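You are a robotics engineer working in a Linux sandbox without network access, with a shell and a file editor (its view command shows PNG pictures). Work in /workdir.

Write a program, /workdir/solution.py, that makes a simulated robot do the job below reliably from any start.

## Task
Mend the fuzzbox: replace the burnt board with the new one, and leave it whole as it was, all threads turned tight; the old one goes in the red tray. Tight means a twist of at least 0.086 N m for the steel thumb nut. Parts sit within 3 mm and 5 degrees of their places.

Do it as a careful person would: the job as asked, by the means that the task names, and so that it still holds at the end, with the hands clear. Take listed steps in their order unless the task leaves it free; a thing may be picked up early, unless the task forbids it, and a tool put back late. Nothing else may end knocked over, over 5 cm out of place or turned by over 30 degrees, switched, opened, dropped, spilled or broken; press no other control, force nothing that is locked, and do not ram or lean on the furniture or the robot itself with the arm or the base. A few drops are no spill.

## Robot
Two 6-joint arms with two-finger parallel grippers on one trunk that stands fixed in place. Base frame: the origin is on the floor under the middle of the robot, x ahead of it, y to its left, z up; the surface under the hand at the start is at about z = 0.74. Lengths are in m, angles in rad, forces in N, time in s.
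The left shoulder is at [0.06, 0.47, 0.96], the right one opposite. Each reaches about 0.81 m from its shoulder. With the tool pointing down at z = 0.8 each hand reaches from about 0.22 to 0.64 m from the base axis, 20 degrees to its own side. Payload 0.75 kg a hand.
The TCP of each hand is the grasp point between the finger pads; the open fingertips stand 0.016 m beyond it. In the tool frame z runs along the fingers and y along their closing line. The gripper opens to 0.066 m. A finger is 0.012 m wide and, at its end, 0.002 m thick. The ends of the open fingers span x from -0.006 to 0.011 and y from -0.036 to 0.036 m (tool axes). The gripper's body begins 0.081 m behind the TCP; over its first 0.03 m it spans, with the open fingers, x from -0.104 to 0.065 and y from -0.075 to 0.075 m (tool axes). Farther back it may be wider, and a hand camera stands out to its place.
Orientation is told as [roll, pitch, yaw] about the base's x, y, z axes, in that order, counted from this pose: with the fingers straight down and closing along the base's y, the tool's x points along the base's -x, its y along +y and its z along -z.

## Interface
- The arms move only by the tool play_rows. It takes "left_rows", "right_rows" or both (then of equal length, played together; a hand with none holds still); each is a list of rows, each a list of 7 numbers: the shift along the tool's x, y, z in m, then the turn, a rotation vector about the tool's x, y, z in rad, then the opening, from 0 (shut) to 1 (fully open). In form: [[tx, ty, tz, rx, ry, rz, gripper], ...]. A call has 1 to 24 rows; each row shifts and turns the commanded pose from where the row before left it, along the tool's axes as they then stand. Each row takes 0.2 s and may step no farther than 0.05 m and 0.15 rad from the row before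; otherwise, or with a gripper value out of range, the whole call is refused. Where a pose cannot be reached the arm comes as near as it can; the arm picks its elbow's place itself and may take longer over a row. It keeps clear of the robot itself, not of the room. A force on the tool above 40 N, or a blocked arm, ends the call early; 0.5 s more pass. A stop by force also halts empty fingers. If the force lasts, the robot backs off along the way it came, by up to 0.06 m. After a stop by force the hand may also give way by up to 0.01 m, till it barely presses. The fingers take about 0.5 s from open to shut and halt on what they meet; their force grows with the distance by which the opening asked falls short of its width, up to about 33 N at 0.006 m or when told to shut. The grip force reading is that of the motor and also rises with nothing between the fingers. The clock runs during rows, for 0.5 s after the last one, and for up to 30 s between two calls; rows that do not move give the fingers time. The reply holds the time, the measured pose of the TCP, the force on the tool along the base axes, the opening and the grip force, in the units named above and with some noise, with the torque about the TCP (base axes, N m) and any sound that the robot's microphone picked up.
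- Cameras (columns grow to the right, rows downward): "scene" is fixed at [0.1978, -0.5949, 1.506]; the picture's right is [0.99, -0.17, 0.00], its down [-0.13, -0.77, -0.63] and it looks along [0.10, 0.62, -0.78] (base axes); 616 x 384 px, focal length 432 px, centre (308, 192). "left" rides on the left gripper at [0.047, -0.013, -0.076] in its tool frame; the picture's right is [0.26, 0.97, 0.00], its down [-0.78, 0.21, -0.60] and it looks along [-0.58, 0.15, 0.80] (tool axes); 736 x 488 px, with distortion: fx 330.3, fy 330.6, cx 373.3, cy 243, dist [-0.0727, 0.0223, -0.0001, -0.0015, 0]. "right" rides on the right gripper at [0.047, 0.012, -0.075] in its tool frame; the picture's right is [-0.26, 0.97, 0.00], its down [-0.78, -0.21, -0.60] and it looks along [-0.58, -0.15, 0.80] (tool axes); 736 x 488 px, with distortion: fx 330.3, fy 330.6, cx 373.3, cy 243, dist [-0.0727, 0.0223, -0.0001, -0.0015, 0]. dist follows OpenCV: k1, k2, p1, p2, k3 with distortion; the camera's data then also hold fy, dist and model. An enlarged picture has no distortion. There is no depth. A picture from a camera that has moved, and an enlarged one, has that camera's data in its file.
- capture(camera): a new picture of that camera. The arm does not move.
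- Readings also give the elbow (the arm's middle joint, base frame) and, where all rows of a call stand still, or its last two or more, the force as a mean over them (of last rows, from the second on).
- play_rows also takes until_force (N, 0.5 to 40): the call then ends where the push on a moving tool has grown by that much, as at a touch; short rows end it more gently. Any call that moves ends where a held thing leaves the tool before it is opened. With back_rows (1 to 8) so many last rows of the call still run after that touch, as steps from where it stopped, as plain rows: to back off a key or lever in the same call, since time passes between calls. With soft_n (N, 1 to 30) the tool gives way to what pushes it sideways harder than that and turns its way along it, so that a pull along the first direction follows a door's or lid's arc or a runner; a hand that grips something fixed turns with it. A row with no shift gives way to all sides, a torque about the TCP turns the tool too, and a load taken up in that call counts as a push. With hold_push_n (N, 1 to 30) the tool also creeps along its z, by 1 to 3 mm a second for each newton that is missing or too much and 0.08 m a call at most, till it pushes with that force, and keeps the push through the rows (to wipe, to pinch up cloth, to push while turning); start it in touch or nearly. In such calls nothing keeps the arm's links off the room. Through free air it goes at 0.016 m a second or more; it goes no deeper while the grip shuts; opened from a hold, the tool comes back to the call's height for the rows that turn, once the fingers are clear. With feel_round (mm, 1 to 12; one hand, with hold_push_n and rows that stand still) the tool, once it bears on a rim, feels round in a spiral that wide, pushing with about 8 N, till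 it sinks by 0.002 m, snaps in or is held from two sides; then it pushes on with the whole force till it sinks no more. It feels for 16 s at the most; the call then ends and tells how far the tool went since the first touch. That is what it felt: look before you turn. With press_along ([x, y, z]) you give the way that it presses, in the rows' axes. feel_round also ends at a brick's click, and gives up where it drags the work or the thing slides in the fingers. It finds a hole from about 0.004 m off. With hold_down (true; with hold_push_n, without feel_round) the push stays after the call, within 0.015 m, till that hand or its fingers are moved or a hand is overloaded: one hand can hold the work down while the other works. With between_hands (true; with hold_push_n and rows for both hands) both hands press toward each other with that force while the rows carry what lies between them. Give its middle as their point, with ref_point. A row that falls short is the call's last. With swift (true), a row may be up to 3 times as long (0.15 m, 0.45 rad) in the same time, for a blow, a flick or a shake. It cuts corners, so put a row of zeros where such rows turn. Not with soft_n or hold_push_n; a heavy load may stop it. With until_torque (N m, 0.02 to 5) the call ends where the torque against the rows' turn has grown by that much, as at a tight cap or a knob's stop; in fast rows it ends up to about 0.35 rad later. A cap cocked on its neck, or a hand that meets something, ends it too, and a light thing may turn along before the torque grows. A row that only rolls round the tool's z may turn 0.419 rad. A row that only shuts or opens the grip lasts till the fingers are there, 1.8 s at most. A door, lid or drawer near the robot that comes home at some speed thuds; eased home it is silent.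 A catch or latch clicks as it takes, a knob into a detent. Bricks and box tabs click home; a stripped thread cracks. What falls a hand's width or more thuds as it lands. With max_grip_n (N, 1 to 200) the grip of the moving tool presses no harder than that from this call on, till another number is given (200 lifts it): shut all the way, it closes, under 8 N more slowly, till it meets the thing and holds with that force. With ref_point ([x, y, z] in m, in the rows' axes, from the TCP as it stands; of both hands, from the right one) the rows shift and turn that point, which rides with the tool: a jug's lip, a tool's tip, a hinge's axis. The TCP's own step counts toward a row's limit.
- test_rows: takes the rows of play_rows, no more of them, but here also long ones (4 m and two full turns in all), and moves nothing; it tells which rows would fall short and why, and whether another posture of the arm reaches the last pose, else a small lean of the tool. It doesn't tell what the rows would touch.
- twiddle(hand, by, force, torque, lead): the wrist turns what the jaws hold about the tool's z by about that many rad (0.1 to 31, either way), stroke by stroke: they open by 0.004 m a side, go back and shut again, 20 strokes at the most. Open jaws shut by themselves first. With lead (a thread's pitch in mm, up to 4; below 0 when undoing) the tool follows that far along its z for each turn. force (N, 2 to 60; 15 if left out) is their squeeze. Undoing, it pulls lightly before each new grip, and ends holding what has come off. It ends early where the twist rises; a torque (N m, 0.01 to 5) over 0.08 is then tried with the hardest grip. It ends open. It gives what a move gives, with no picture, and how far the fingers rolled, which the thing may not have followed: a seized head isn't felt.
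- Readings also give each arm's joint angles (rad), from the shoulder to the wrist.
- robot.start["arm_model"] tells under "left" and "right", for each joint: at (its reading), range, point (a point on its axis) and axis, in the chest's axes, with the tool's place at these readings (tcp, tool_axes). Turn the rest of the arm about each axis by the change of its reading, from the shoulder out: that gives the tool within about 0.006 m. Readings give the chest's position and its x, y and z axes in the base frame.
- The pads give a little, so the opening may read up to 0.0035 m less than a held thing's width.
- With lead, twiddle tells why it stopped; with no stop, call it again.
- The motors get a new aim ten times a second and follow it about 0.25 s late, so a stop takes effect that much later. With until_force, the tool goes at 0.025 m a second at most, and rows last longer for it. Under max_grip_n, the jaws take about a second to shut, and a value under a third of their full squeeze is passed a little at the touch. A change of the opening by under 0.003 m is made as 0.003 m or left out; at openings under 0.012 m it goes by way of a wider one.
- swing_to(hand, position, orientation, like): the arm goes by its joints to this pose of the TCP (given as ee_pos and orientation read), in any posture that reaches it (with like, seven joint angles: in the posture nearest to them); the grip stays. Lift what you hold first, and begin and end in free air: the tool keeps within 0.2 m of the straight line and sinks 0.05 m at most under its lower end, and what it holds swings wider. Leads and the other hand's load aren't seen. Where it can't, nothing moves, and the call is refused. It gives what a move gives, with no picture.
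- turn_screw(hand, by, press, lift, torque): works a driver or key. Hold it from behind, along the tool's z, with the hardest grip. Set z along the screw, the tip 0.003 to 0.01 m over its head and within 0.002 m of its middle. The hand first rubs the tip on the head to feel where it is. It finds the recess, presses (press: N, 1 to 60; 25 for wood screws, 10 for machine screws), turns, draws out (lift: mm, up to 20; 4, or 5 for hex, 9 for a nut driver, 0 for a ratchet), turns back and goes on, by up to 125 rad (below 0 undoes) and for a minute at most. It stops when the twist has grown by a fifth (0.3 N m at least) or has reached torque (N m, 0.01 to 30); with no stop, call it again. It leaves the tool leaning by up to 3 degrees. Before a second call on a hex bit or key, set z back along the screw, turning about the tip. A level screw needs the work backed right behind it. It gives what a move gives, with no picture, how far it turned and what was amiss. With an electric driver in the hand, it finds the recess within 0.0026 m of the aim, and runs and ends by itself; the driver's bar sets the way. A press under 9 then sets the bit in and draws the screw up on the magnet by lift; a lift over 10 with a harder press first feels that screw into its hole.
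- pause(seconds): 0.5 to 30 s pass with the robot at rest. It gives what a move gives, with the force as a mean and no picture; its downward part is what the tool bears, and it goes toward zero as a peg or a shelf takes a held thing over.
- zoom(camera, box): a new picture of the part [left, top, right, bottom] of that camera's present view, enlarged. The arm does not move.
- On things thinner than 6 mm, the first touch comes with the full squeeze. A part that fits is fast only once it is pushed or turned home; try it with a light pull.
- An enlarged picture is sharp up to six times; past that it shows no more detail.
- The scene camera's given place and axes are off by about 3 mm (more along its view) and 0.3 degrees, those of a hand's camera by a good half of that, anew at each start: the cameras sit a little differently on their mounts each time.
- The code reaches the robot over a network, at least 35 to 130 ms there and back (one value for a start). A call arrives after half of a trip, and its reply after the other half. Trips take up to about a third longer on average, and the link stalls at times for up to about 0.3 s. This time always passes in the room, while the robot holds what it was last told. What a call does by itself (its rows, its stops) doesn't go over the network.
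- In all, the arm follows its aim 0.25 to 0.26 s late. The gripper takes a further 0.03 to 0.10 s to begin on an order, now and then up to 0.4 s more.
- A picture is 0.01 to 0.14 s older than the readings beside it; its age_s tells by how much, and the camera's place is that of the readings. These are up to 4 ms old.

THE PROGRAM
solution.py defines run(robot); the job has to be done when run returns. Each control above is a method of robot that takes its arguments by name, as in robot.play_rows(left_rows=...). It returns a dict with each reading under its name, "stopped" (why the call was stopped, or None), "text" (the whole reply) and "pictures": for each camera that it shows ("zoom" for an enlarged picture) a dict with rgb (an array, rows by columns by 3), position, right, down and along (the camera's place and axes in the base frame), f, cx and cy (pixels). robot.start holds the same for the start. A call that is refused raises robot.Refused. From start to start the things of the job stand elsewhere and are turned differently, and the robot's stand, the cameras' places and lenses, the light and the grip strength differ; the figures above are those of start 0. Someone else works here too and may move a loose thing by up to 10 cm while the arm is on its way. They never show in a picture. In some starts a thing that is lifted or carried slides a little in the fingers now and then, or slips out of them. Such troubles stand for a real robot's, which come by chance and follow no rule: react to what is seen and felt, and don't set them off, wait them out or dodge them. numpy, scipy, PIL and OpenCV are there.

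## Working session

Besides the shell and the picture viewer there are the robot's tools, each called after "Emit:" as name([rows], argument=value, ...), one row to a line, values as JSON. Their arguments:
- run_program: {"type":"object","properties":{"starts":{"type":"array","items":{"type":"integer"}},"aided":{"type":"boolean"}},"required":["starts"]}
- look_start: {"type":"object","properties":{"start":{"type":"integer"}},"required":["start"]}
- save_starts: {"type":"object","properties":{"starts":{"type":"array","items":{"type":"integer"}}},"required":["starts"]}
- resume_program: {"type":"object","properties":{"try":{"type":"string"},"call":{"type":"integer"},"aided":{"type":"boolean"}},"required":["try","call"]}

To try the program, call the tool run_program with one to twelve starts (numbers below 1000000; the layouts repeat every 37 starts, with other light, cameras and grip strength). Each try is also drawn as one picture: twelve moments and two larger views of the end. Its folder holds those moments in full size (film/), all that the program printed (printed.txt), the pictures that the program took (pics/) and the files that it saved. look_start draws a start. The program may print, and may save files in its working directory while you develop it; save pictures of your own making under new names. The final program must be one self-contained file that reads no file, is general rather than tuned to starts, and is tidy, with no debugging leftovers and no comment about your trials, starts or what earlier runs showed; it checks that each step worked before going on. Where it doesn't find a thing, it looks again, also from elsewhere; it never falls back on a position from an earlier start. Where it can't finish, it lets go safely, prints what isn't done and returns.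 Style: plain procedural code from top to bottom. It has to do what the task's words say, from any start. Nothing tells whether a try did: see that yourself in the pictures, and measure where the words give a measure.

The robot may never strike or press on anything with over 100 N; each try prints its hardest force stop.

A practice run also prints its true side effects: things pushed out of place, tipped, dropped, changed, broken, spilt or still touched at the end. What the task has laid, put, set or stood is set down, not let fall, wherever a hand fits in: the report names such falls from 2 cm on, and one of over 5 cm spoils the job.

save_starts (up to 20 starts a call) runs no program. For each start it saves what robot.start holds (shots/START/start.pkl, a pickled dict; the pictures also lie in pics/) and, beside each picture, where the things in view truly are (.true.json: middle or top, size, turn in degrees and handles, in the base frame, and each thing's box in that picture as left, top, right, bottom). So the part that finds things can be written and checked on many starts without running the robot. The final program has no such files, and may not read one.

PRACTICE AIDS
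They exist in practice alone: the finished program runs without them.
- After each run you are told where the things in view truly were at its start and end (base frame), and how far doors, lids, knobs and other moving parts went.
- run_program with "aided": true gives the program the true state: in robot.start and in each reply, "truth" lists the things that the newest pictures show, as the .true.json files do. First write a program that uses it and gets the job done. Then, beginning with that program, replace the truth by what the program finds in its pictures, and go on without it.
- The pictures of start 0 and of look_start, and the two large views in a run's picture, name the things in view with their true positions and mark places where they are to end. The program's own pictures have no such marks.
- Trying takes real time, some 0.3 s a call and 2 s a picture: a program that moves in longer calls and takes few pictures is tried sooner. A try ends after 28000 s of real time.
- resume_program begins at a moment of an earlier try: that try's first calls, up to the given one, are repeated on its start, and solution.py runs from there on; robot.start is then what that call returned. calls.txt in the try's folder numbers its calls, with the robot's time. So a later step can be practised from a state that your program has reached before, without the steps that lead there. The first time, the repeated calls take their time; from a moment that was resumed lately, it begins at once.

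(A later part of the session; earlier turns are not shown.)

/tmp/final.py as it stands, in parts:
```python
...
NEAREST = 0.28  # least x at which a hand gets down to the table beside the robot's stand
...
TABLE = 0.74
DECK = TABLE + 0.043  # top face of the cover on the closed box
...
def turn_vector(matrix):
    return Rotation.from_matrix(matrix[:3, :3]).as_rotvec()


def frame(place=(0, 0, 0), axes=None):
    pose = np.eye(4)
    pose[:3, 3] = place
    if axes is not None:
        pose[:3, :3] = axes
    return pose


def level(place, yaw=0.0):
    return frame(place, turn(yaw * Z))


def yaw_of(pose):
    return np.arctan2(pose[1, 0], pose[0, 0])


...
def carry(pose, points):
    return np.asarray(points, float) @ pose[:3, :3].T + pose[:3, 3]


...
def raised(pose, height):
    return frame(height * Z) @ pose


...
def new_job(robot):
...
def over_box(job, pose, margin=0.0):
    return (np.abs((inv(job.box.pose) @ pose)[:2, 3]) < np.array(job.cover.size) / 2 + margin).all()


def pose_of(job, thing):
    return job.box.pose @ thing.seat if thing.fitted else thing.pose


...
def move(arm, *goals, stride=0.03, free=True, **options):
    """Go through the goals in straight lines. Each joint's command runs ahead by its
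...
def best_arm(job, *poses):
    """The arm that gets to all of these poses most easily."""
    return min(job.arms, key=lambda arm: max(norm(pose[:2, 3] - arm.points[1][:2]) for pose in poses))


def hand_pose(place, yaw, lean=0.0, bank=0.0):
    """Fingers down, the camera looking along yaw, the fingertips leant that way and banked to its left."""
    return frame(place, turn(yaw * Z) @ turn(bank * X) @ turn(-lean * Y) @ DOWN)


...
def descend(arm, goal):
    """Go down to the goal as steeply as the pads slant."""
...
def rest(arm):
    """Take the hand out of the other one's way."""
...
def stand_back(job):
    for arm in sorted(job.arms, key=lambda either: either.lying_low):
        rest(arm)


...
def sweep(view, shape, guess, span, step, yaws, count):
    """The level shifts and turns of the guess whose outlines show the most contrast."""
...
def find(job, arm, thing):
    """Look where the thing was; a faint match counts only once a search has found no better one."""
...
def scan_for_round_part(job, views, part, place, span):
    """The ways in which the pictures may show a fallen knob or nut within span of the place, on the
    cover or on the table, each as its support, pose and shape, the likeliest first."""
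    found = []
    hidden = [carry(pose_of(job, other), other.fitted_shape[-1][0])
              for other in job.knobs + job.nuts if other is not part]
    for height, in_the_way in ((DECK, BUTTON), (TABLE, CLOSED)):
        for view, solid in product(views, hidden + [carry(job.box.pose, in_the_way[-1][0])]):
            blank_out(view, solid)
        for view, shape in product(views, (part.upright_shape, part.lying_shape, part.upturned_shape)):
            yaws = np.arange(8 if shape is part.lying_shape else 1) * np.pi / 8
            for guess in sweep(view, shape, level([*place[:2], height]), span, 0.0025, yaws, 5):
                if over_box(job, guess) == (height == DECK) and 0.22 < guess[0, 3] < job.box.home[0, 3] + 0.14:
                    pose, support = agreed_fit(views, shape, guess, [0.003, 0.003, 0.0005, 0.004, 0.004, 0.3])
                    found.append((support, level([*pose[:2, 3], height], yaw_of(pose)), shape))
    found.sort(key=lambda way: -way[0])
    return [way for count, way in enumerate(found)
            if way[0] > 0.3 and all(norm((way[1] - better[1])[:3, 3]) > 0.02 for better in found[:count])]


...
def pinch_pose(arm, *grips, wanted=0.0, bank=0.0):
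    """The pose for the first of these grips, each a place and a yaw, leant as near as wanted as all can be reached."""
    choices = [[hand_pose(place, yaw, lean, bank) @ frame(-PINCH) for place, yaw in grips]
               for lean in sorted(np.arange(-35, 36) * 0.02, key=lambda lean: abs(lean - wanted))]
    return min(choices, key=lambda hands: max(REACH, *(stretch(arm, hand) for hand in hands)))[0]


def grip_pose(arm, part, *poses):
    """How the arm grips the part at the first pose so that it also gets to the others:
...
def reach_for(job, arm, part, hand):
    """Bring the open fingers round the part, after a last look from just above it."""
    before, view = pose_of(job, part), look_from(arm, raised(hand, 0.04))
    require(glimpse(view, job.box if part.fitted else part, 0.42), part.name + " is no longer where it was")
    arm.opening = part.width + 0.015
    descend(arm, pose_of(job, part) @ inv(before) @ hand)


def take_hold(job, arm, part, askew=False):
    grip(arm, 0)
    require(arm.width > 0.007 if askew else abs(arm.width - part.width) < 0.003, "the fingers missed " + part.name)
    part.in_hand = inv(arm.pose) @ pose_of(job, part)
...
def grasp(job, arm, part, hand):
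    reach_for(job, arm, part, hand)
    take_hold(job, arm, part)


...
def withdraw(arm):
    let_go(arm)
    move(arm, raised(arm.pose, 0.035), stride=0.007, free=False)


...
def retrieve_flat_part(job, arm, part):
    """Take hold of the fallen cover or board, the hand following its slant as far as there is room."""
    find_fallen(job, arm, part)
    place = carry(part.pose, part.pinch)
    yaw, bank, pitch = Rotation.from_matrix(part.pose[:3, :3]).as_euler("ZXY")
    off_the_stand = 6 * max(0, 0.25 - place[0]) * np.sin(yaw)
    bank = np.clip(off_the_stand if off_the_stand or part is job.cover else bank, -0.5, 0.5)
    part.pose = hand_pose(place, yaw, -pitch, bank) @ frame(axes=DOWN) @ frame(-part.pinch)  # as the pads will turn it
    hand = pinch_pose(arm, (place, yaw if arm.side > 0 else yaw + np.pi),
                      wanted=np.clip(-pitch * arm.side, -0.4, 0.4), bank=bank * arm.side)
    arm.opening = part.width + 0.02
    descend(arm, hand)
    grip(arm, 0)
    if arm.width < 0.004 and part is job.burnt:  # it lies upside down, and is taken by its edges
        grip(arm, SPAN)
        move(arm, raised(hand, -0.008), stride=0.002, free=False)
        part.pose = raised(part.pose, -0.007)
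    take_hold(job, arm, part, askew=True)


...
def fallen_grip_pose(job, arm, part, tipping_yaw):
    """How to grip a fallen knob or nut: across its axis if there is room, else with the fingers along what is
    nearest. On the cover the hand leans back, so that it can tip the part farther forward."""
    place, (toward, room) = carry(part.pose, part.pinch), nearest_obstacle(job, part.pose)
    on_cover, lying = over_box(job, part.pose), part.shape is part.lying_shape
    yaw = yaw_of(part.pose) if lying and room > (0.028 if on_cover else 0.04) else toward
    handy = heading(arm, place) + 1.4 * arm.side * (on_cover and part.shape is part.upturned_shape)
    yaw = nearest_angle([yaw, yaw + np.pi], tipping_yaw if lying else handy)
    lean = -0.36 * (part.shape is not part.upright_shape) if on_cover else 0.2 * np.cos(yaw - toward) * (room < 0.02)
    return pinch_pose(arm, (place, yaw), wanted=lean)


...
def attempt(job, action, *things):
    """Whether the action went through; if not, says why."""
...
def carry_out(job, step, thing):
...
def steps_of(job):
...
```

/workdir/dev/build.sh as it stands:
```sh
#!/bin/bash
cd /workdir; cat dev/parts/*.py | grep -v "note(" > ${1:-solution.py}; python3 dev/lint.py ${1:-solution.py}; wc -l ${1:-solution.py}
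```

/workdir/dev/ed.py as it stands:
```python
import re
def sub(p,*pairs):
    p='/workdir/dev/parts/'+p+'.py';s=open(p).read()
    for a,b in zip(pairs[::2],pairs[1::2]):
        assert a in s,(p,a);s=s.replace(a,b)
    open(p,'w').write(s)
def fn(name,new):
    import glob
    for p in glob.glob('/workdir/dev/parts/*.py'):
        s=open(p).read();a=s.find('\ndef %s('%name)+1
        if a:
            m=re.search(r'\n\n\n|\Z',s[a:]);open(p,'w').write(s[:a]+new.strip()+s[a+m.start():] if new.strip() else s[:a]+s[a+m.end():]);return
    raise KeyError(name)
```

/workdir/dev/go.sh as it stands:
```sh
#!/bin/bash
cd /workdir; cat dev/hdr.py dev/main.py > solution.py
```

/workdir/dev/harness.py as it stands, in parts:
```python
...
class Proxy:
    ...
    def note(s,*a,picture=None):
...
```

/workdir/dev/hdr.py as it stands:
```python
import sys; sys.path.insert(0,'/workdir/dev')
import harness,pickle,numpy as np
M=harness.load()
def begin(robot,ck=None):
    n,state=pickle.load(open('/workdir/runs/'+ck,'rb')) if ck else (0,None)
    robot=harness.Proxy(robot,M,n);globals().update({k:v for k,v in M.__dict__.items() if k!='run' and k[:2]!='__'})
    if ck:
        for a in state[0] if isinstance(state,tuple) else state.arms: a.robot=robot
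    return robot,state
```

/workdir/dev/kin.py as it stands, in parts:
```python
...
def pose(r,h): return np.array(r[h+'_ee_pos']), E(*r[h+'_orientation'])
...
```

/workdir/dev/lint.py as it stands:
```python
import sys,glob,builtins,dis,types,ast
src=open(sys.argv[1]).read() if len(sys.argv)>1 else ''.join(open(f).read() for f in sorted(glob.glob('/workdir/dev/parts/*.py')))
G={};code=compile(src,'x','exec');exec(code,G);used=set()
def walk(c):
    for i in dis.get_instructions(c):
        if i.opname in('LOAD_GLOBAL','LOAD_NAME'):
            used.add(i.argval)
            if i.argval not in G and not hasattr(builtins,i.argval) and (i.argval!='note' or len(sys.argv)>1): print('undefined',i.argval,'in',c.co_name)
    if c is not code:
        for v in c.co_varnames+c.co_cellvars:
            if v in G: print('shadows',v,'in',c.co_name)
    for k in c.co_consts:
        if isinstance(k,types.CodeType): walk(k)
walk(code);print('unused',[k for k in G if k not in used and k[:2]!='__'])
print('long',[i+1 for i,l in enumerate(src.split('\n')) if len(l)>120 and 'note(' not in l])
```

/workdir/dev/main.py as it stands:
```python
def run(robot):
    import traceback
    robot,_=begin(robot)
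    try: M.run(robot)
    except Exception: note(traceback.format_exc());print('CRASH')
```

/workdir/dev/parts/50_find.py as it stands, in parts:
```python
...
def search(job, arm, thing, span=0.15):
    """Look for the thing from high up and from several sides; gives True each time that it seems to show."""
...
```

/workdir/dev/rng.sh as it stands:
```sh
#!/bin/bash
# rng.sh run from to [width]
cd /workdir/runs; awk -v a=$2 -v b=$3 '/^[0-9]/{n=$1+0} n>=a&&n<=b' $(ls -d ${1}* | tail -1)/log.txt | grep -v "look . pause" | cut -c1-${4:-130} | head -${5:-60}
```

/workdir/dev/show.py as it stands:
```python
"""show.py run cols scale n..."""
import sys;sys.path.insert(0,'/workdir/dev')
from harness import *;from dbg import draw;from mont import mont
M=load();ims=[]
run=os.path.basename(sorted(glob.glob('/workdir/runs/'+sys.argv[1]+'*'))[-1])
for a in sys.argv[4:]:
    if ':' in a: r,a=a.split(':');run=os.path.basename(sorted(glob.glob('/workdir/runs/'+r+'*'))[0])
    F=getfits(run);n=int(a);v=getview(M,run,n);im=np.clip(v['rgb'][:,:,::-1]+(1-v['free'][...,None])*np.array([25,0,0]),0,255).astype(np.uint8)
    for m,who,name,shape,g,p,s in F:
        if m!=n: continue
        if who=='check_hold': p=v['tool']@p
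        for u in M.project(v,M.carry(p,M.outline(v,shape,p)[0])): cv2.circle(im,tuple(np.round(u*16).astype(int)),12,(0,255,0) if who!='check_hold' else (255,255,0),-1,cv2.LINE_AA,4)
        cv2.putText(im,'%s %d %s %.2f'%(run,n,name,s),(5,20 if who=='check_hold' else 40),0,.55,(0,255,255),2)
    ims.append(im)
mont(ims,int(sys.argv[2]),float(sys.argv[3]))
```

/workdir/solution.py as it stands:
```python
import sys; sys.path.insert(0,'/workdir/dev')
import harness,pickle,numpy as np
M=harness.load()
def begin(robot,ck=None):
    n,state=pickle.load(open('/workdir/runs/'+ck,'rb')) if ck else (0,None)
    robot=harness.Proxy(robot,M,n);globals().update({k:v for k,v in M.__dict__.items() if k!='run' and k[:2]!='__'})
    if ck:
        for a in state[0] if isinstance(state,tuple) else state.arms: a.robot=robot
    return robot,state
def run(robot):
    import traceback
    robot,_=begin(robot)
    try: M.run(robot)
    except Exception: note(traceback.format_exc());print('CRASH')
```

View /workdir/runs/051_start138/film.png

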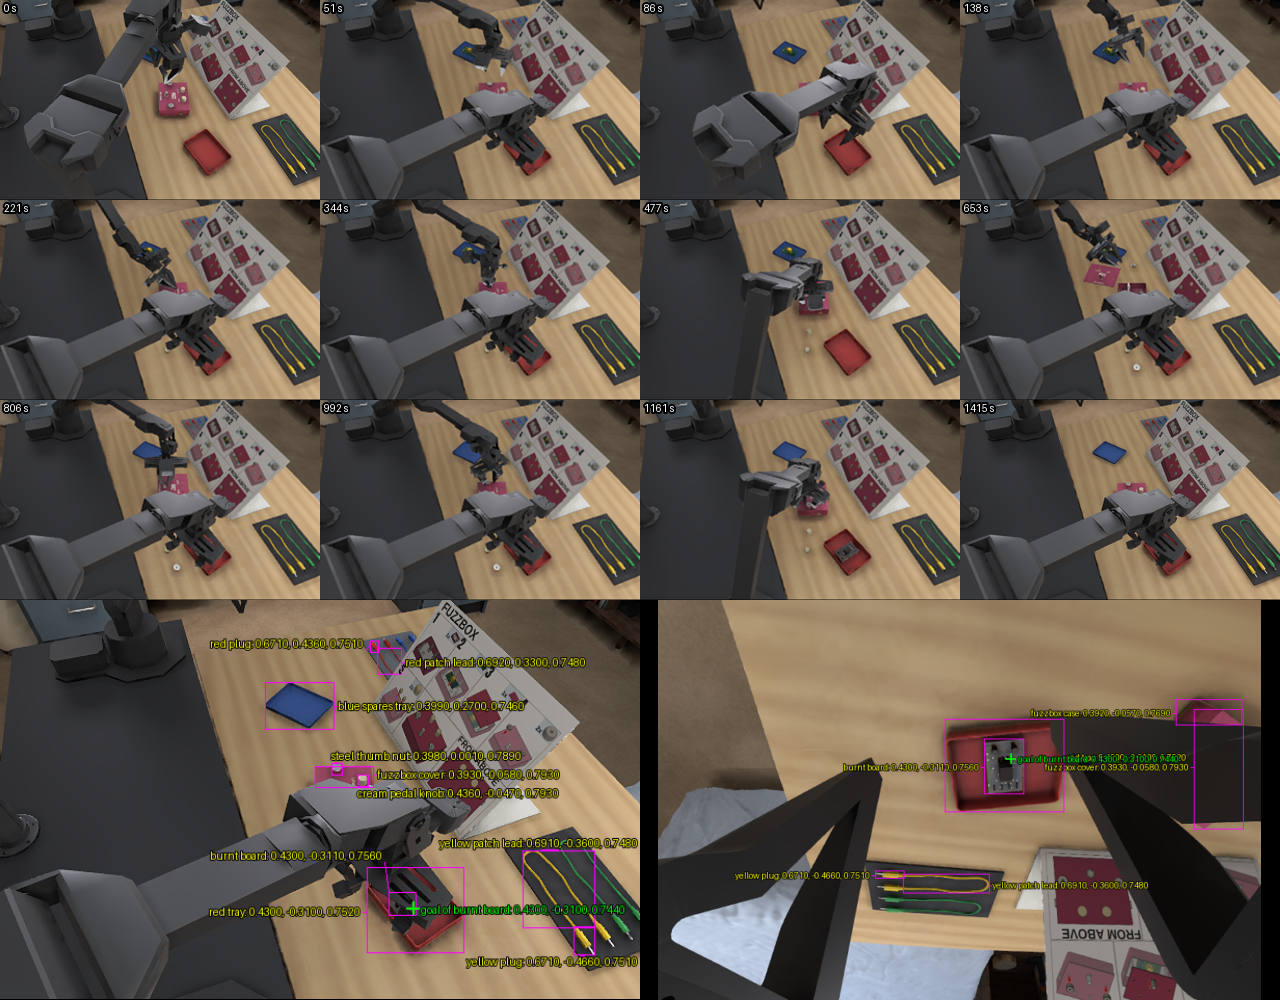

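```bash
cd /workdir/dev; ./rng.sh 051_start142 814 835 330 50; ls x*.py; python3 show.py 051_start142 3 0.7 810 813 816
```

```text
814 1270s look_from r [ 232.6 -379.7  799.3] F [2 1 4] Tz 0.08 w 66.0/0
  see 816 glimpse right nut sup 0.72 at [ 241.4 -376.5  739.7] d [ 0.4 -0.3 -0.1 -0.   0.   0. ]
  see 816 glimpse right nut sup 0.72 at [ 241.4 -376.5  739.7] d [ 0.4 -0.3 -0.1 -0.   0.   0. ]
817 1273s reach_for r [ 231.5 -379.5  788.8] F [0 2 3] Tz -0.09 w 34.7/0
818 1274s reach_for r [ 231.2 -380.   774.7] F [ 3 -1  4] Tz 0.03 w 34.7/0
819 1275s reach_for r [ 229.8 -380.3  767.4] F [-1 -2  4] Tz 0.01 w 34.7/0 right hand out of reach, approached as far as the arm can: row 3 (row 3: the arm would meet the robot's body; short by 0.003 m and 0.0 rad)
820 1276s reach_for r [ 229.8 -380.2  767.4] F [-1 -1  4] Tz 0.01 w 34.7/0 right hand out of reach, approached as far as the arm can: row 1 (row 1: the arm would meet the robot's body; short by 0.004 m and 0.0 rad)
TROUBLE put_on the right hand met something on its way down
821 1278s rest r [ 228.7 -380.6  888.1] F [ 1 -3 -5] Tz 0.02 w 34.7/0
822 1279s swing r swing_to [ 286.9 -384.4  965.5] F [-6  0 -2] Tz -0.18 w 34.7/0
823 1282s look_from r [ 204.5 -379.7  830.2] F [2 0 4] Tz -0.04 w 66.0/0
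  see 825 glimpse right nut sup 0.76 at [ 241.3 -376.   739.6] d [-0.1  0.5 -0.1 -0.   0.   0. ]
  see 825 glimpse right nut sup 0.76 at [ 241.3 -376.   739.6] d [-0.1  0.5 -0.1 -0.   0.   0. ]
826 1286s look_from r [ 231.7 -380.   798. ] F [1 0 4] Tz -0.01 w 66.0/0
  see 828 glimpse right nut sup 0.72 at [ 241.4 -376.4  739.5] d [ 0.1 -0.4 -0.1 -0.   0.   0. ]
  see 828 glimpse right nut sup 0.72 at [ 241.4 -376.4  739.5] d [ 0.1 -0.4 -0.1 -0.   0.   0. ]
829 1288s reach_for r [ 232.1 -379.6  788.7] F [2 1 3] Tz -0.07 w 34.7/0
830 1290s reach_for r [ 231.2 -380.2  774.2] F [ 2 -1  3] Tz 0.07 w 34.7/0
831 1291s reach_for r [ 231.2 -379.6  767.9] F [1 3 4] Tz -0.06 w 34.7/0 right hand out of reach, approached as far as the arm can: row 3 (row 3: the arm would meet the robot's body; short by 0.003 m and 0.0 rad)
832 1292s reach_for r [ 231.  -379.7  767.8] F [1 2 4] Tz -0.09 w 34.7/0 right hand out of reach, approached as far as the arm can: row 1 (row 1: the arm would meet the robot's body; short by 0.005 m and 0.0 rad)
TROUBLE put_on the right hand met something on its way down
833 1294s rest r [ 228.8 -380.2  887. ] F [-1  0 -6] Tz -0.01 w 34.7/0
834 1295s swing r swing_to [ 287.4 -382.3  964.5] F [-5 -1 -3] Tz -0.14 w 34.7/0
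835 1298s look_from r [ 204.1 -377.5  830.3] F [1 0 3] Tz -0.07 w 66.0/0
x1.py
xbig.py
xdrop.py
xsw.py
```

View /tmp/a.png

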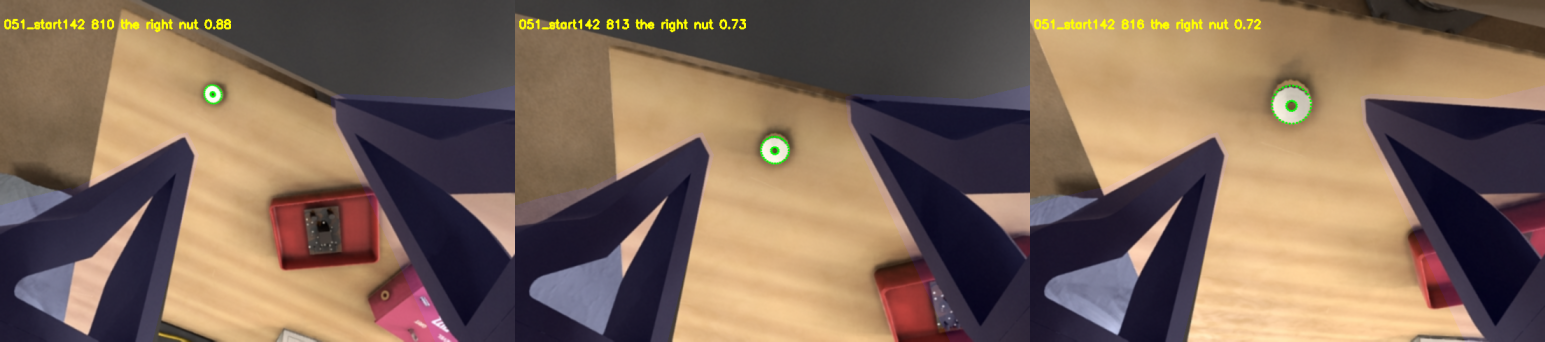

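```bash
cd /workdir/dev; cat > xkeep.py <<'E'
def run(robot):
    import re
    raw=robot
    robot,_=begin(robot)
    job=new_job(robot);stand_back(job)
    out=open('keep.txt','w')
    for arm,ys in ((job.arms[1],(-0.38,-0.2,-0.05)),(job.arms[0],(0.47,0.25))):
      for y in ys:
        for yaw in (0,0.8,1.57,2.4):
          res=[]
          move(arm,hand_pose([0.33,y,0.9],-arm.side*yaw))
          for lean,bank,z in ((0.6,0,0),(0.3,0,0),(0,0,0),(-0.2,0,0),(-0.4,0,0),(-0.6,0,0),(0,0,0.01),(0,0,0.02),(0,0.4,0),(0,-0.4,0)):
            cur=arm.command;rows=[];xs=0.33-0.007*np.arange(24)
            for x in xs:
                g=hand_pose([x,y,0.7495+z],-arm.side*yaw,lean,bank)@frame(-PINCH);s=inv(cur)@g;cur=g
                rows.append(np.r_[s[:3,3],turn_vector(s),0.53].round(6).tolist())
            t=raw.test_rows(**{arm.name+'_rows':rows})['text'];print(t,file=out)
            m=re.search(r'row (\d+)',t);res.append('%.3f%s'%(xs[int(m[1])-1],'' if 'body' in t else '*') if m else 'ok')
          print(arm.name,y,'yaw',yaw,' '.join(res))
      rest(arm)
E
cat hdr.py xkeep.py > ../solution.py
```

```text
(no output)
```

Emit:
run_program(starts=[31], aided=true)

```text
start 31: the program ran to its end; ended at 64 s after 224 calls; force stops 0; side effects: none; picture: runs/052_start31/film.png
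truly, at the start (base frame, m): fuzzbox case middle [0.402, 0.06, 0.769], turned -109.0 degrees; fuzzbox cover middle [0.402, 0.06, 0.793], turned -109.0 degrees; new board middle [0.373, 0.382, 0.756], turned -72.0 degrees; steel thumb nut middle [0.407, 0.119, 0.789], turned -109.0 degrees; steel thumb nut middle [0.37, 0.011, 0.789], turned -109.0 degrees; cream pedal knob middle [0.445, 0.071, 0.793], turned -109.0 degrees; cream pedal knob middle [0.43, 0.025, 0.793], turned -109.0 degrees; red tray top [0.338, -0.173, 0.744], turned -56.0 degrees; red tray middle [0.338, -0.173, 0.752], turned -56.0 degrees; blue spares tray middle [0.373, 0.382, 0.746], turned -72.0 degrees; fuzzbox leaflet middle [0.639, 0.083, 0.873], turned -87.0 degrees
truly, at the end (base frame, m): fuzzbox case middle [0.402, 0.06, 0.769], turned -109.0 degrees; fuzzbox cover middle [0.402, 0.06, 0.793], turned -109.0 degrees; new board middle [0.373, 0.382, 0.756], turned -72.0 degrees; steel thumb nut middle [0.407, 0.119, 0.789], turned -109.0 degrees; steel thumb nut middle [0.37, 0.011, 0.789], turned -109.0 degrees; cream pedal knob middle [0.445, 0.071, 0.793], turned -109.0 degrees; cream pedal knob middle [0.43, 0.025, 0.793], turned -109.0 degrees; red tray top [0.338, -0.173, 0.744], turned -56.0 degrees; blue spares tray middle [0.373, 0.382, 0.746], turned -72.0 degrees; red tray middle [0.338, -0.173, 0.752], turned -56.0 degrees; yellow plug middle [0.671, -0.366, 0.751], turned 0.0 degrees
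right -0.38 yaw 0 0.330* 0.260 0.232 0.183 0.176 0.169 0.197 0.197 0.232 0.232
right -0.38 yaw 0.8 0.302* 0.253 0.232 0.225 0.218 0.204 0.232 0.232 0.211 0.260
right -0.38 yaw 1.57 0.246 0.246 0.246 0.246 0.246 0.246 0.232 0.232 0.204 0.330*
right -0.38 yaw 2.4 0.204 0.218 0.239 0.274 0.302 0.309 0.232 0.232 0.218 0.330*
right -0.2 yaw 0 0.274 0.260 0.232 0.190 0.176 0.169 0.197 0.197 0.232 0.232
right -0.2 yaw 0.8 0.274 0.253 0.232 0.225 0.218 0.204 0.232 0.232 0.211 0.260
right -0.2 yaw 1.57 0.246 0.246 0.246 0.246 0.246 0.246 0.232 0.232 0.204 0.281
right -0.2 yaw 2.4 0.204 0.218 0.239 0.274 0.302 0.309 0.232 0.232 0.218 0.302*
right -0.05 yaw 0 0.274 0.260 0.232 0.183 0.176 0.169 0.197 0.197 0.232 0.232
right -0.05 yaw 0.8 0.274 0.253 0.232 0.225 0.218 0.330* 0.232 0.232 0.211 0.260
right -0.05 yaw 1.57 0.246 0.246 0.246 0.246 0.246 0.330* 0.232 0.232 0.204 0.281
right -0.05 yaw 2.4 0.204 0.218 0.239 0.274 0.302 0.309 0.232 0.232 0.211 0.260
left 0.47 yaw 0 0.274 0.260 0.232 0.204 0.183 0.169 0.225 0.225 0.232 0.232
left 0.47 yaw 0.8 0.274* 0.253 0.232 0.225 0.218 0.204 0.232 0.232 0.260 0.211
left 0.47 yaw 1.57 0.246 0.246 0.246 0.246 0.246 0.246 0.239 0.239 0.281 0.204
left 0.47 yaw 2.4 0.204 0.218 0.246 0.274 0.302 0.309 0.246 0.246 0.330* 0.211
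left 0.25 yaw 0 0.274 0.260 0.232 0.183 0.176 0.169 0.197 0.197 0.232 0.232
left 0.25 yaw 0.8 0.330* 0.253 0.232 0.225 0.218 0.204 0.232 0.232 0.260 0.211
left 0.25 yaw 1.57 0.246 0.246 0.246 0.246 0.246 0.246 0.232 0.232 0.281 0.204
left 0.25 yaw 2.4 0.204 0.218 0.239 0.274 0.302 0.309 0.232 0.232 0.330* 0.218
```

```bash
cd /workdir/dev; PYTHONPATH=. python3 - <<'E'
from ed import *
sub('60_hand','''    descend(arm, pose_of(job, part) @ inv(before) @ hand)
''','''    try:
        descend(arm, pose_of(job, part) @ inv(before) @ hand)
    except RuntimeError:  # a loose part that the fingers can't get round is first fetched out like a fallen one
        part.lost_by = None if part.fitted else arm
        raise
''')
sub('50_find','''            for guess in sweep(view, shape, level([*place[:2], height]), span, 0.0025, yaws, 5):
                if over_box(job, guess) == (height == DECK) and 0.22 <''','''            for guess in sweep(view, shape, level([*place[:2], height], yaw_of(part.pose)), span, 0.0025, yaws, 5):
                if over_box(job, guess) == (height == DECK) and 0.195 <''')
sub('70_job','''    on_cover, lying = over_box(job, part.pose), part.shape is part.lying_shape
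''','''    if place[0] < NEAREST - 0.02:  # only so does the hand clear the robot's stand
        return pinch_pose(arm, (place, 0.0), wanted=-0.3)
    on_cover, lying = over_box(job, part.pose), part.shape is part.lying_shape
''','6 * max(0, 0.25 - place[0])','8 * max(0, NEAREST - 0.02 - place[0])')
E
./build.sh /tmp/final.py
cat > xnear.py <<'E'
def run(robot):
    import traceback,os
    robot,_=begin(robot)
    start=int(os.getcwd().split('start')[-1]);rng=np.random.default_rng(start)
    try:
        job=new_job(robot);S=steps_of(job)
        def do(*ks):
            for k in ks:
                note('=====',k,S[k][0].__name__,S[k][1].name);ok=carry_out(job,*S[k][:2]);note('RESULT',k,ok);assert ok
        def shove(part):
            note('=====',20,'shove',part.name)
            arm=best_arm(job,part.pose);find(job,arm,part)
            tray=job.tray.pose if arm.side<0 else job.spare.home
            if part.round:
                while True:
                    to=np.array([rng.uniform(0.215,0.245),arm.side*rng.uniform(0.1,0.4),TABLE])
                    if norm((to-tray[:3,3])[:2])>0.12 and all(norm((to-o.pose[:3,3])[:2])>0.05 for o in job.things if o.pose is not None): break
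                grasp(job,arm,part,pinch_pose(arm,(carry(part.pose,part.pinch),0),wanted=-0.3))
            else:
                to=np.array([0.255,arm.side*0.14,part.level_z])
                grasp(job,arm,part,grip_pose(arm,part,part.pose))
            a=arm.pose;b=frame(to-part.pose[:3,3])@a
            move(arm,raised(a,0.045),raised(b,0.045),raised(b,0.005),stride=0.01);move(arm,raised(b,-0.002),stride=0.002,free=False)
            r=arm.pose@part.in_hand;part.pose=level([*r[:2,3],part.level_z],yaw_of(r));withdraw(arm);note('DROP',part.name,part.pose[:3,3])
        do(0,1,2,3)
        for k in job.knobs: shove(k)
        do(15,16)
        attempt(job,finish)
    except Exception: note(traceback.format_exc());print('CRASH')
E
cat hdr.py xnear.py > ../solution.py
```

```text
unused ['run']
long []
1536 /tmp/final.py
```

Emit:
run_program(starts=[31,15,26,28], aided=true)

```text
start 31: the program ran to its end; ended at 626 s after 409 calls; force stops 0; side effects: none; picture: runs/053_start31/film.png
truly, at the start (base frame, m): fuzzbox case middle [0.402, 0.06, 0.769], turned -109.0 degrees; fuzzbox cover middle [0.402, 0.06, 0.793], turned -109.0 degrees; new board middle [0.373, 0.382, 0.756], turned -72.0 degrees; steel thumb nut middle [0.407, 0.119, 0.789], turned -109.0 degrees; steel thumb nut middle [0.37, 0.011, 0.789], turned -109.0 degrees; cream pedal knob middle [0.445, 0.071, 0.793], turned -109.0 degrees; cream pedal knob middle [0.43, 0.025, 0.793], turned -109.0 degrees; red tray top [0.338, -0.173, 0.744], turned -56.0 degrees; red tray middle [0.338, -0.173, 0.752], turned -56.0 degrees; blue spares tray middle [0.373, 0.382, 0.746], turned -72.0 degrees; fuzzbox leaflet middle [0.639, 0.083, 0.873], turned -87.0 degrees
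truly, at the end (base frame, m): fuzzbox case middle [0.388, 0.043, 0.769], turned -109.0 degrees; fuzzbox cover middle [0.388, 0.043, 0.793], turned -109.0 degrees; new board middle [0.373, 0.382, 0.756], turned -72.0 degrees; steel thumb nut middle [0.356, -0.006, 0.789], turned -109.0 degrees; cream pedal knob middle [0.432, 0.053, 0.793], turned -114.0 degrees; cream pedal knob middle [0.416, 0.008, 0.793], turned -113.0 degrees; red tray top [0.338, -0.173, 0.744], turned -56.0 degrees; blue spares tray middle [0.373, 0.382, 0.746], turned -72.0 degrees; red tray middle [0.338, -0.173, 0.752], turned -56.0 degrees; yellow plug middle [0.671, -0.366, 0.751], turned 0.0 degrees
Trouble: the left hand was stopped: stopped in row 15 (left hand): the arm was blocked (arm near the robot's body); the commanded pose is now the measured one
Trouble: the left hand met something on its way down

start 15: the program ran to its end; ended at 740 s after 429 calls; force stops 0; side effects: fuzz knob0 on the floor; fuzz knob1 on the floor; picture: runs/053_start15/film.png
truly, at the start (base frame, m): fuzzbox case middle [0.457, 0.026, 0.769], turned -96.0 degrees; fuzzbox cover middle [0.457, 0.026, 0.793], turned -96.0 degrees; new board middle [0.498, 0.343, 0.756], turned -82.0 degrees; steel thumb nut middle [0.45, 0.084, 0.789], turned -96.0 degrees; steel thumb nut middle [0.437, -0.029, 0.789], turned -96.0 degrees; cream pedal knob middle [0.497, 0.045, 0.793], turned -96.0 degrees; cream pedal knob middle [0.492, -0.002, 0.793], turned -96.0 degrees; red tray top [0.544, -0.244, 0.744], turned -105.0 degrees; blue spares tray middle [0.498, 0.343, 0.746], turned -82.0 degrees
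truly, at the end (base frame, m): fuzzbox case middle [0.403, 0.033, 0.769], turned -98.0 degrees; fuzzbox cover middle [0.403, 0.033, 0.793], turned -98.0 degrees; new board middle [0.498, 0.343, 0.756], turned -82.0 degrees; steel thumb nut middle [0.397, 0.091, 0.789], turned -98.0 degrees; steel thumb nut middle [0.381, -0.022, 0.789], turned -98.0 degrees; cream pedal knob middle [0.232, 0.345, 0.008], turned -47.0 degrees; cream pedal knob middle [0.363, 0.049, 0.009], turned 143.0 degrees; red tray top [0.544, -0.244, 0.744], turned -105.0 degrees; blue spares tray middle [0.498, 0.343, 0.746], turned -82.0 degrees; red tray middle [0.544, -0.244, 0.752], turned -105.0 degrees
Trouble: the left knob was not found
Trouble: the left knob was not found
Trouble: the left knob was not found
Trouble: the left knob was not found
CRASH

start 26: the program ran to its end; ended at 372 s after 237 calls; force stops 0; side effects: none; picture: runs/053_start26/film.png
truly, at the start (base frame, m): fuzzbox case middle [0.479, 0.078, 0.769], turned -107.0 degrees; fuzzbox cover middle [0.479, 0.078, 0.793], turned -107.0 degrees; new board middle [0.501, 0.405, 0.756], turned -123.0 degrees; steel thumb nut middle [0.482, 0.137, 0.789], turned -107.0 degrees; steel thumb nut middle [0.449, 0.028, 0.789], turned -107.0 degrees; cream pedal knob middle [0.522, 0.09, 0.793], turned -107.0 degrees; cream pedal knob middle [0.508, 0.044, 0.793], turned -107.0 degrees; red tray top [0.5, -0.195, 0.744], turned -68.0 degrees; red tray middle [0.5, -0.195, 0.752], turned -68.0 degrees; blue spares tray middle [0.501, 0.405, 0.746], turned -123.0 degrees
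truly, at the end (base frame, m): fuzzbox case middle [0.399, 0.045, 0.769], turned -105.0 degrees; fuzzbox cover middle [0.399, 0.045, 0.793], turned -105.0 degrees; new board middle [0.501, 0.405, 0.756], turned -123.0 degrees; steel thumb nut middle [0.4, 0.104, 0.789], turned -105.0 degrees; steel thumb nut middle [0.371, -0.006, 0.789], turned -105.0 degrees; cream pedal knob middle [0.352, 0.286, 0.748], turned -47.0 degrees; cream pedal knob middle [0.379, 0.457, 0.748], turned -66.0 degrees; red tray top [0.5, -0.195, 0.744], turned -68.0 degrees; blue spares tray middle [0.501, 0.405, 0.746], turned -123.0 degrees; red tray middle [0.5, -0.195, 0.752], turned -68.0 degrees; red patch lead middle [0.792, 0.43, 0.748]
CRASH

start 28: the program ran to its end; ended at 791 s after 460 calls; force stops 0; side effects: none; picture: runs/053_start28/film.png
truly, at the start (base frame, m): fuzzbox case middle [0.445, 0.016, 0.769], turned -87.0 degrees; fuzzbox cover middle [0.445, 0.016, 0.793], turned -87.0 degrees; new board middle [0.479, 0.284, 0.756], turned -83.0 degrees; steel thumb nut middle [0.428, 0.073, 0.789], turned -87.0 degrees; steel thumb nut middle [0.434, -0.041, 0.789], turned -87.0 degrees; cream pedal knob middle [0.482, 0.042, 0.793], turned -87.0 degrees; cream pedal knob middle [0.484, -0.006, 0.793], turned -87.0 degrees; red tray top [0.462, -0.274, 0.744], turned -79.0 degrees; blue spares tray middle [0.479, 0.284, 0.746], turned -83.0 degrees; red tray middle [0.462, -0.274, 0.752], turned -79.0 degrees
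truly, at the end (base frame, m): fuzzbox case middle [0.4, 0.022, 0.769], turned -99.0 degrees; fuzzbox cover middle [0.4, 0.022, 0.793], turned -99.0 degrees; new board middle [0.479, 0.284, 0.756], turned -83.0 degrees; steel thumb nut middle [0.395, 0.081, 0.789], turned -99.0 degrees; steel thumb nut middle [0.377, -0.032, 0.789], turned -99.0 degrees; cream pedal knob middle [0.442, 0.04, 0.793], turned -104.0 degrees; red tray top [0.462, -0.274, 0.744], turned -79.0 degrees; blue spares tray middle [0.479, 0.284, 0.746], turned -83.0 degrees; red tray middle [0.462, -0.274, 0.752], turned -79.0 degrees
Trouble: the left knob is no longer where it was
Trouble: the right hand was stopped: stopped in row 14 (right hand): the arm was blocked (arm near the robot's body); the commanded pose is now the measured one
Trouble: the right knob was not found
Trouble: the right knob was not found
Trouble: the right knob was not found
Trouble: the right knob was not found
CRASH
```

```bash
cd /workdir/dev; for s in 31 15 26 28; do echo "## $s"; grep -n "^DROP\|^LIE\|^TROUBLE\|thud\|blocked\|Error\|^spot\|^down\|truth cream" ../runs/053_start$s/log.txt | cut -c1-200; done
```

```text
## 31
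154:spot the cover 0.012065643916866375 [0.548 0.444 0.743]
163:spot the left knob 0.0342373324472019 [0.336 0.24  0.74 ]
202:   truth cream pedal knob [0.328, 0.235, 0.767] -82.0 1
204:   truth cream pedal knob [0.33, 0.234, 0.753] -82.0 1
207:down the left knob [ 0.7 -1.3  0.3 -8.7 -2.4 -2.1]
219:spot the right knob 0.02939631175993668 [0.408 0.252 0.74 ]
253:   truth cream pedal knob [0.4, 0.246, 0.764] -91.0 0
255:   truth cream pedal knob [0.402, 0.245, 0.753] -92.0 1
258:down the right knob [ 1.  -1.   0.6 -0.5 -6.2 -1.3]
277:   truth cream pedal knob [0.233, 0.118, 0.769] -81.0 0
279:   truth cream pedal knob [0.232, 0.119, 0.752] -81.0 1
285:DROP the left knob [0.2404 0.122  0.74  ]
301:   truth cream pedal knob [0.229, 0.237, 0.754] -92.0 0
303:   truth cream pedal knob [0.228, 0.237, 0.748] -92.0 0
308:DROP the right knob [0.2353 0.2407 0.74  ]
310:273 400s look_from l [205.7 142.  857. ] F [ 2 -3 -3] Tz -0.1 w 66.0/0 stopped in row 15 (left hand): the arm was blocked (arm near the robot's body); the commanded pose is now the measured one ST
311:TROUBLE plug_in the left hand was stopped: stopped in row 15 (left hand): the arm was blocked (arm near the robot's body); the commanded pose is now the measured one
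370:TROUBLE plug_in the left hand met something on its way down
948:LIE the right knob upright [0.2355 0.241  0.74  ] -1.6203131958944752
967:spot the right knob 0.034529036626051245 [0.336 0.244 0.74 ]
974:   truth cream pedal knob [0.329, 0.238, 0.748] -131.0 0
976:down the right knob [   0.2   -0.     0.3    3.5    2.7 -731.4]
## 15
154:spot the cover 0.014139525185521048 [0.368 0.224 0.743]
163:spot the left knob 0.02510159799363513 [0.348 0.356 0.74 ]
200:   truth cream pedal knob [0.347, 0.355, 0.768] -46.0 0
202:   truth cream pedal knob [0.345, 0.356, 0.753] -46.0 1
205:down the left knob [  0.4   1.2   0.4   4.4  -3.4 606.5]
217:spot the right knob 0.02344436671068517 [0.488 0.204 0.74 ]
250:   truth cream pedal knob [0.487, 0.205, 0.767] -57.0 0
252:   truth cream pedal knob [0.486, 0.205, 0.753] -57.0 0
255:down the right knob [  1.7   0.3   0.6  -1.   -4.8 433.7]
274:   truth cream pedal knob [0.234, 0.344, 0.752] -47.0 0
278:   truth cream pedal knob [0.232, 0.345, 0.008] -47.0 0
279:250 392s let_go l [236.4 345.9 756.3] F [-2  0 -4] Tz 0.12 w 32.3/0 heard: thud
281:DROP the left knob [0.2363 0.3443 0.74  ]
297:   truth cream pedal knob [0.223, 0.112, 0.753] -58.0 1
299:   truth cream pedal knob [0.222, 0.113, 0.746] -58.0 0
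302:   truth cream pedal knob [0.347, 0.06, 0.01] -49.0 89
303:267 422s let_go l [230.1 116.1 755.9] F [ 0  0 -1] Tz 0.06 w 32.1/0 heard: thud, thud
304:   truth cream pedal knob [0.363, 0.049, 0.009] 143.0 90
306:DROP the right knob [0.2254 0.113  0.74  ]
342:TROUBLE plug_in the left knob was not found
1153:TROUBLE recover the left knob was not found
2515:TROUBLE recover the left knob was not found
3884:TROUBLE recover the left knob was not found
3893:AssertionError
## 26
154:spot the cover 0.02877611326306535 [0.42  0.248 0.743]
163:spot the left knob 0.0237917985757637 [0.344 0.388 0.74 ]
197:   truth cream pedal knob [0.346, 0.385, 0.768] -47.0 1
199:   truth cream pedal knob [0.344, 0.385, 0.753] -47.0 0
202:down the left knob [  0.4  -0.6  -0.4  -0.3  -1.3 706.4]
214:spot the right knob 0.017830689376657702 [0.38 0.46 0.74]
247:   truth cream pedal knob [0.381, 0.457, 0.768] -67.0 1
249:   truth cream pedal knob [0.379, 0.457, 0.752] -66.0 0
252:down the right knob [ -0.5   1.   -0.2   1.7   2.3 434.3]
262:   truth cream pedal knob [0.352, 0.286, 0.748] -47.0 0
281:    raise RuntimeError(trouble)
282:RuntimeError: the left knob is no longer where it was
## 28
155:spot the cover 0.018545763824847787 [0.328 0.224 0.743]
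164:spot the left knob 0.0247964692300896 [0.344 0.356 0.74 ]
201:   truth cream pedal knob [0.342, 0.35, 0.768] -47.0 0
203:   truth cream pedal knob [0.343, 0.35, 0.754] -47.0 0
205:   truth cream pedal knob [0.344, 0.35, 0.748] -47.0 1
207:down the left knob [  2.2  -0.8  -0.8  -7.3  -7.1 602.4]
221:spot the right knob 0.0348690286475275 [ 0.344 -0.172  0.74 ]
256:   truth cream pedal knob [0.339, -0.177, 0.768] -93.0 1
258:   truth cream pedal knob [0.338, -0.177, 0.754] -93.0 1
261:down the right knob [ 0.2  0.5  1.6  3.1 -2.5  2. ]
263:   truth cream pedal knob [0.337, -0.176, 0.748] -93.0 0
283:   truth cream pedal knob [0.24, 0.361, 0.753] -47.0 1
289:DROP the left knob [0.2423 0.3645 0.74  ]
306:   truth cream pedal knob [0.231, -0.117, 0.754] -93.0 0
309:   truth cream pedal knob [0.231, -0.116, 0.748] -93.0 0
312:   truth cream pedal knob [0.065, -0.164, 0.057] -58.0 105
313:274 429s let_go r [ 239.2 -118.9  759.4] F [ 2  1 -2] Tz 0.16 w 32.3/0 heard: thud
314:   truth cream pedal knob [0.058, -0.16, 0.055] 171.0 90
316:DROP the right knob [ 0.2372 -0.1109  0.74  ]
323:   truth cream pedal knob [0.314, 0.334, 0.748] -63.0 0
325:   truth cream pedal knob [0.326, 0.33, 0.748] -62.0 0
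329:TROUBLE plug_in the left knob is no longer where it was
356:   truth cream pedal knob [0.325, 0.331, 0.769] -62.0 0
397:333 526s look_from r [ 206.4 -142.1  853.9] F [ 2  4 -4] Tz 0.03 w 66.0/0 stopped in row 14 (right hand): the arm was blocked (arm near the robot's body); the commanded pose is now the measured on
398:TROUBLE plug_in the right hand was stopped: stopped in row 14 (right hand): the arm was blocked (arm near the robot's body); the commanded pose is now the measured one
436:TROUBLE plug_in the right knob was not found
1356:TROUBLE recover the right knob was not found
2220:TROUBLE recover the right knob was not found
3096:TROUBLE recover the right knob was not found
3105:AssertionError
```

View /workdir/runs/053_start15/film.png

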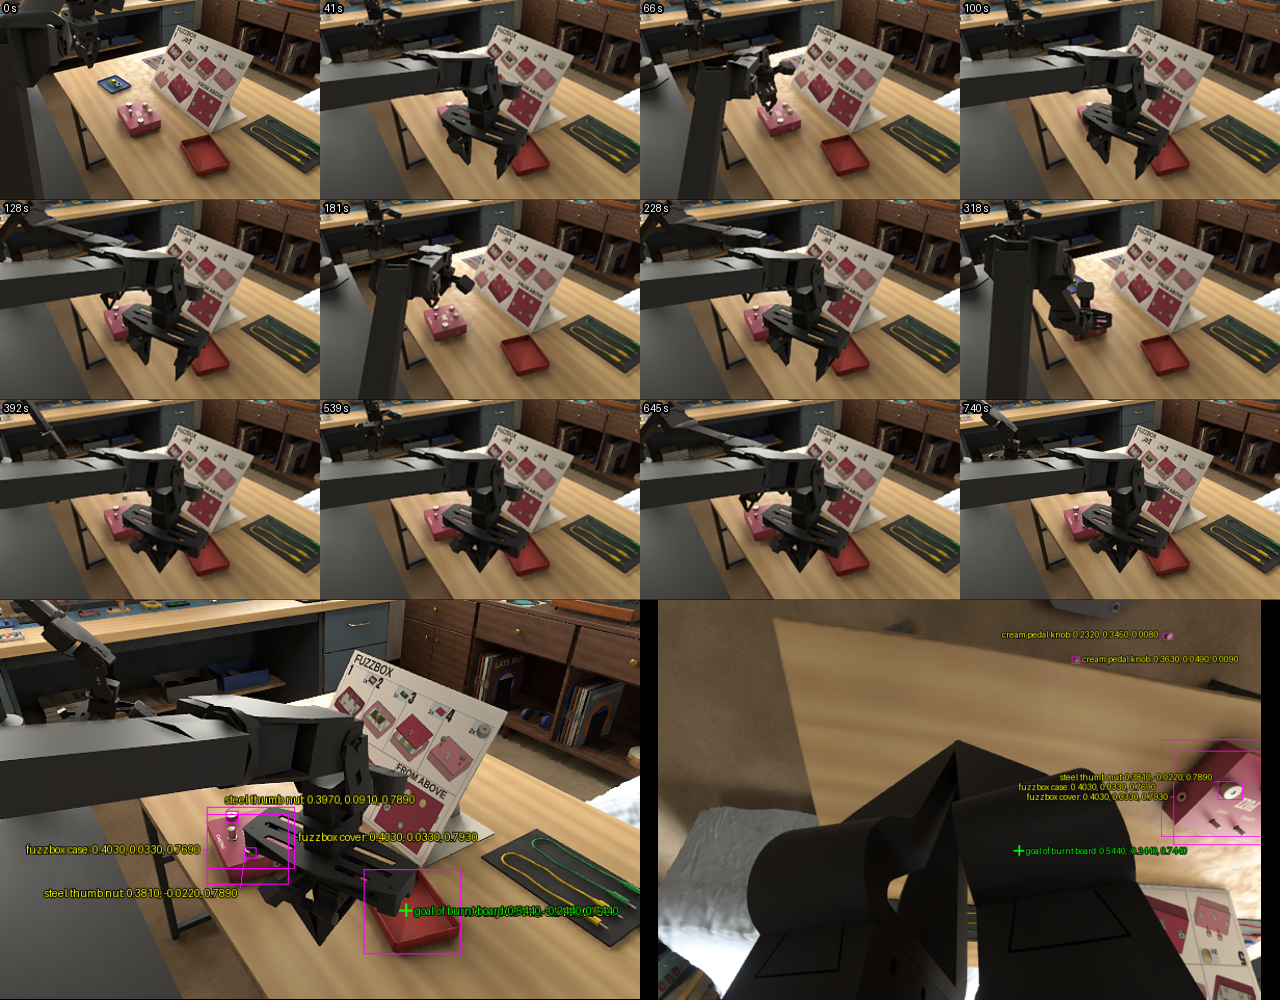

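```bash
cd /workdir/dev; cp -r parts parts_v9; ./go.sh; echo "# v9" >> ../solution.py
```

```text
(no output)
```

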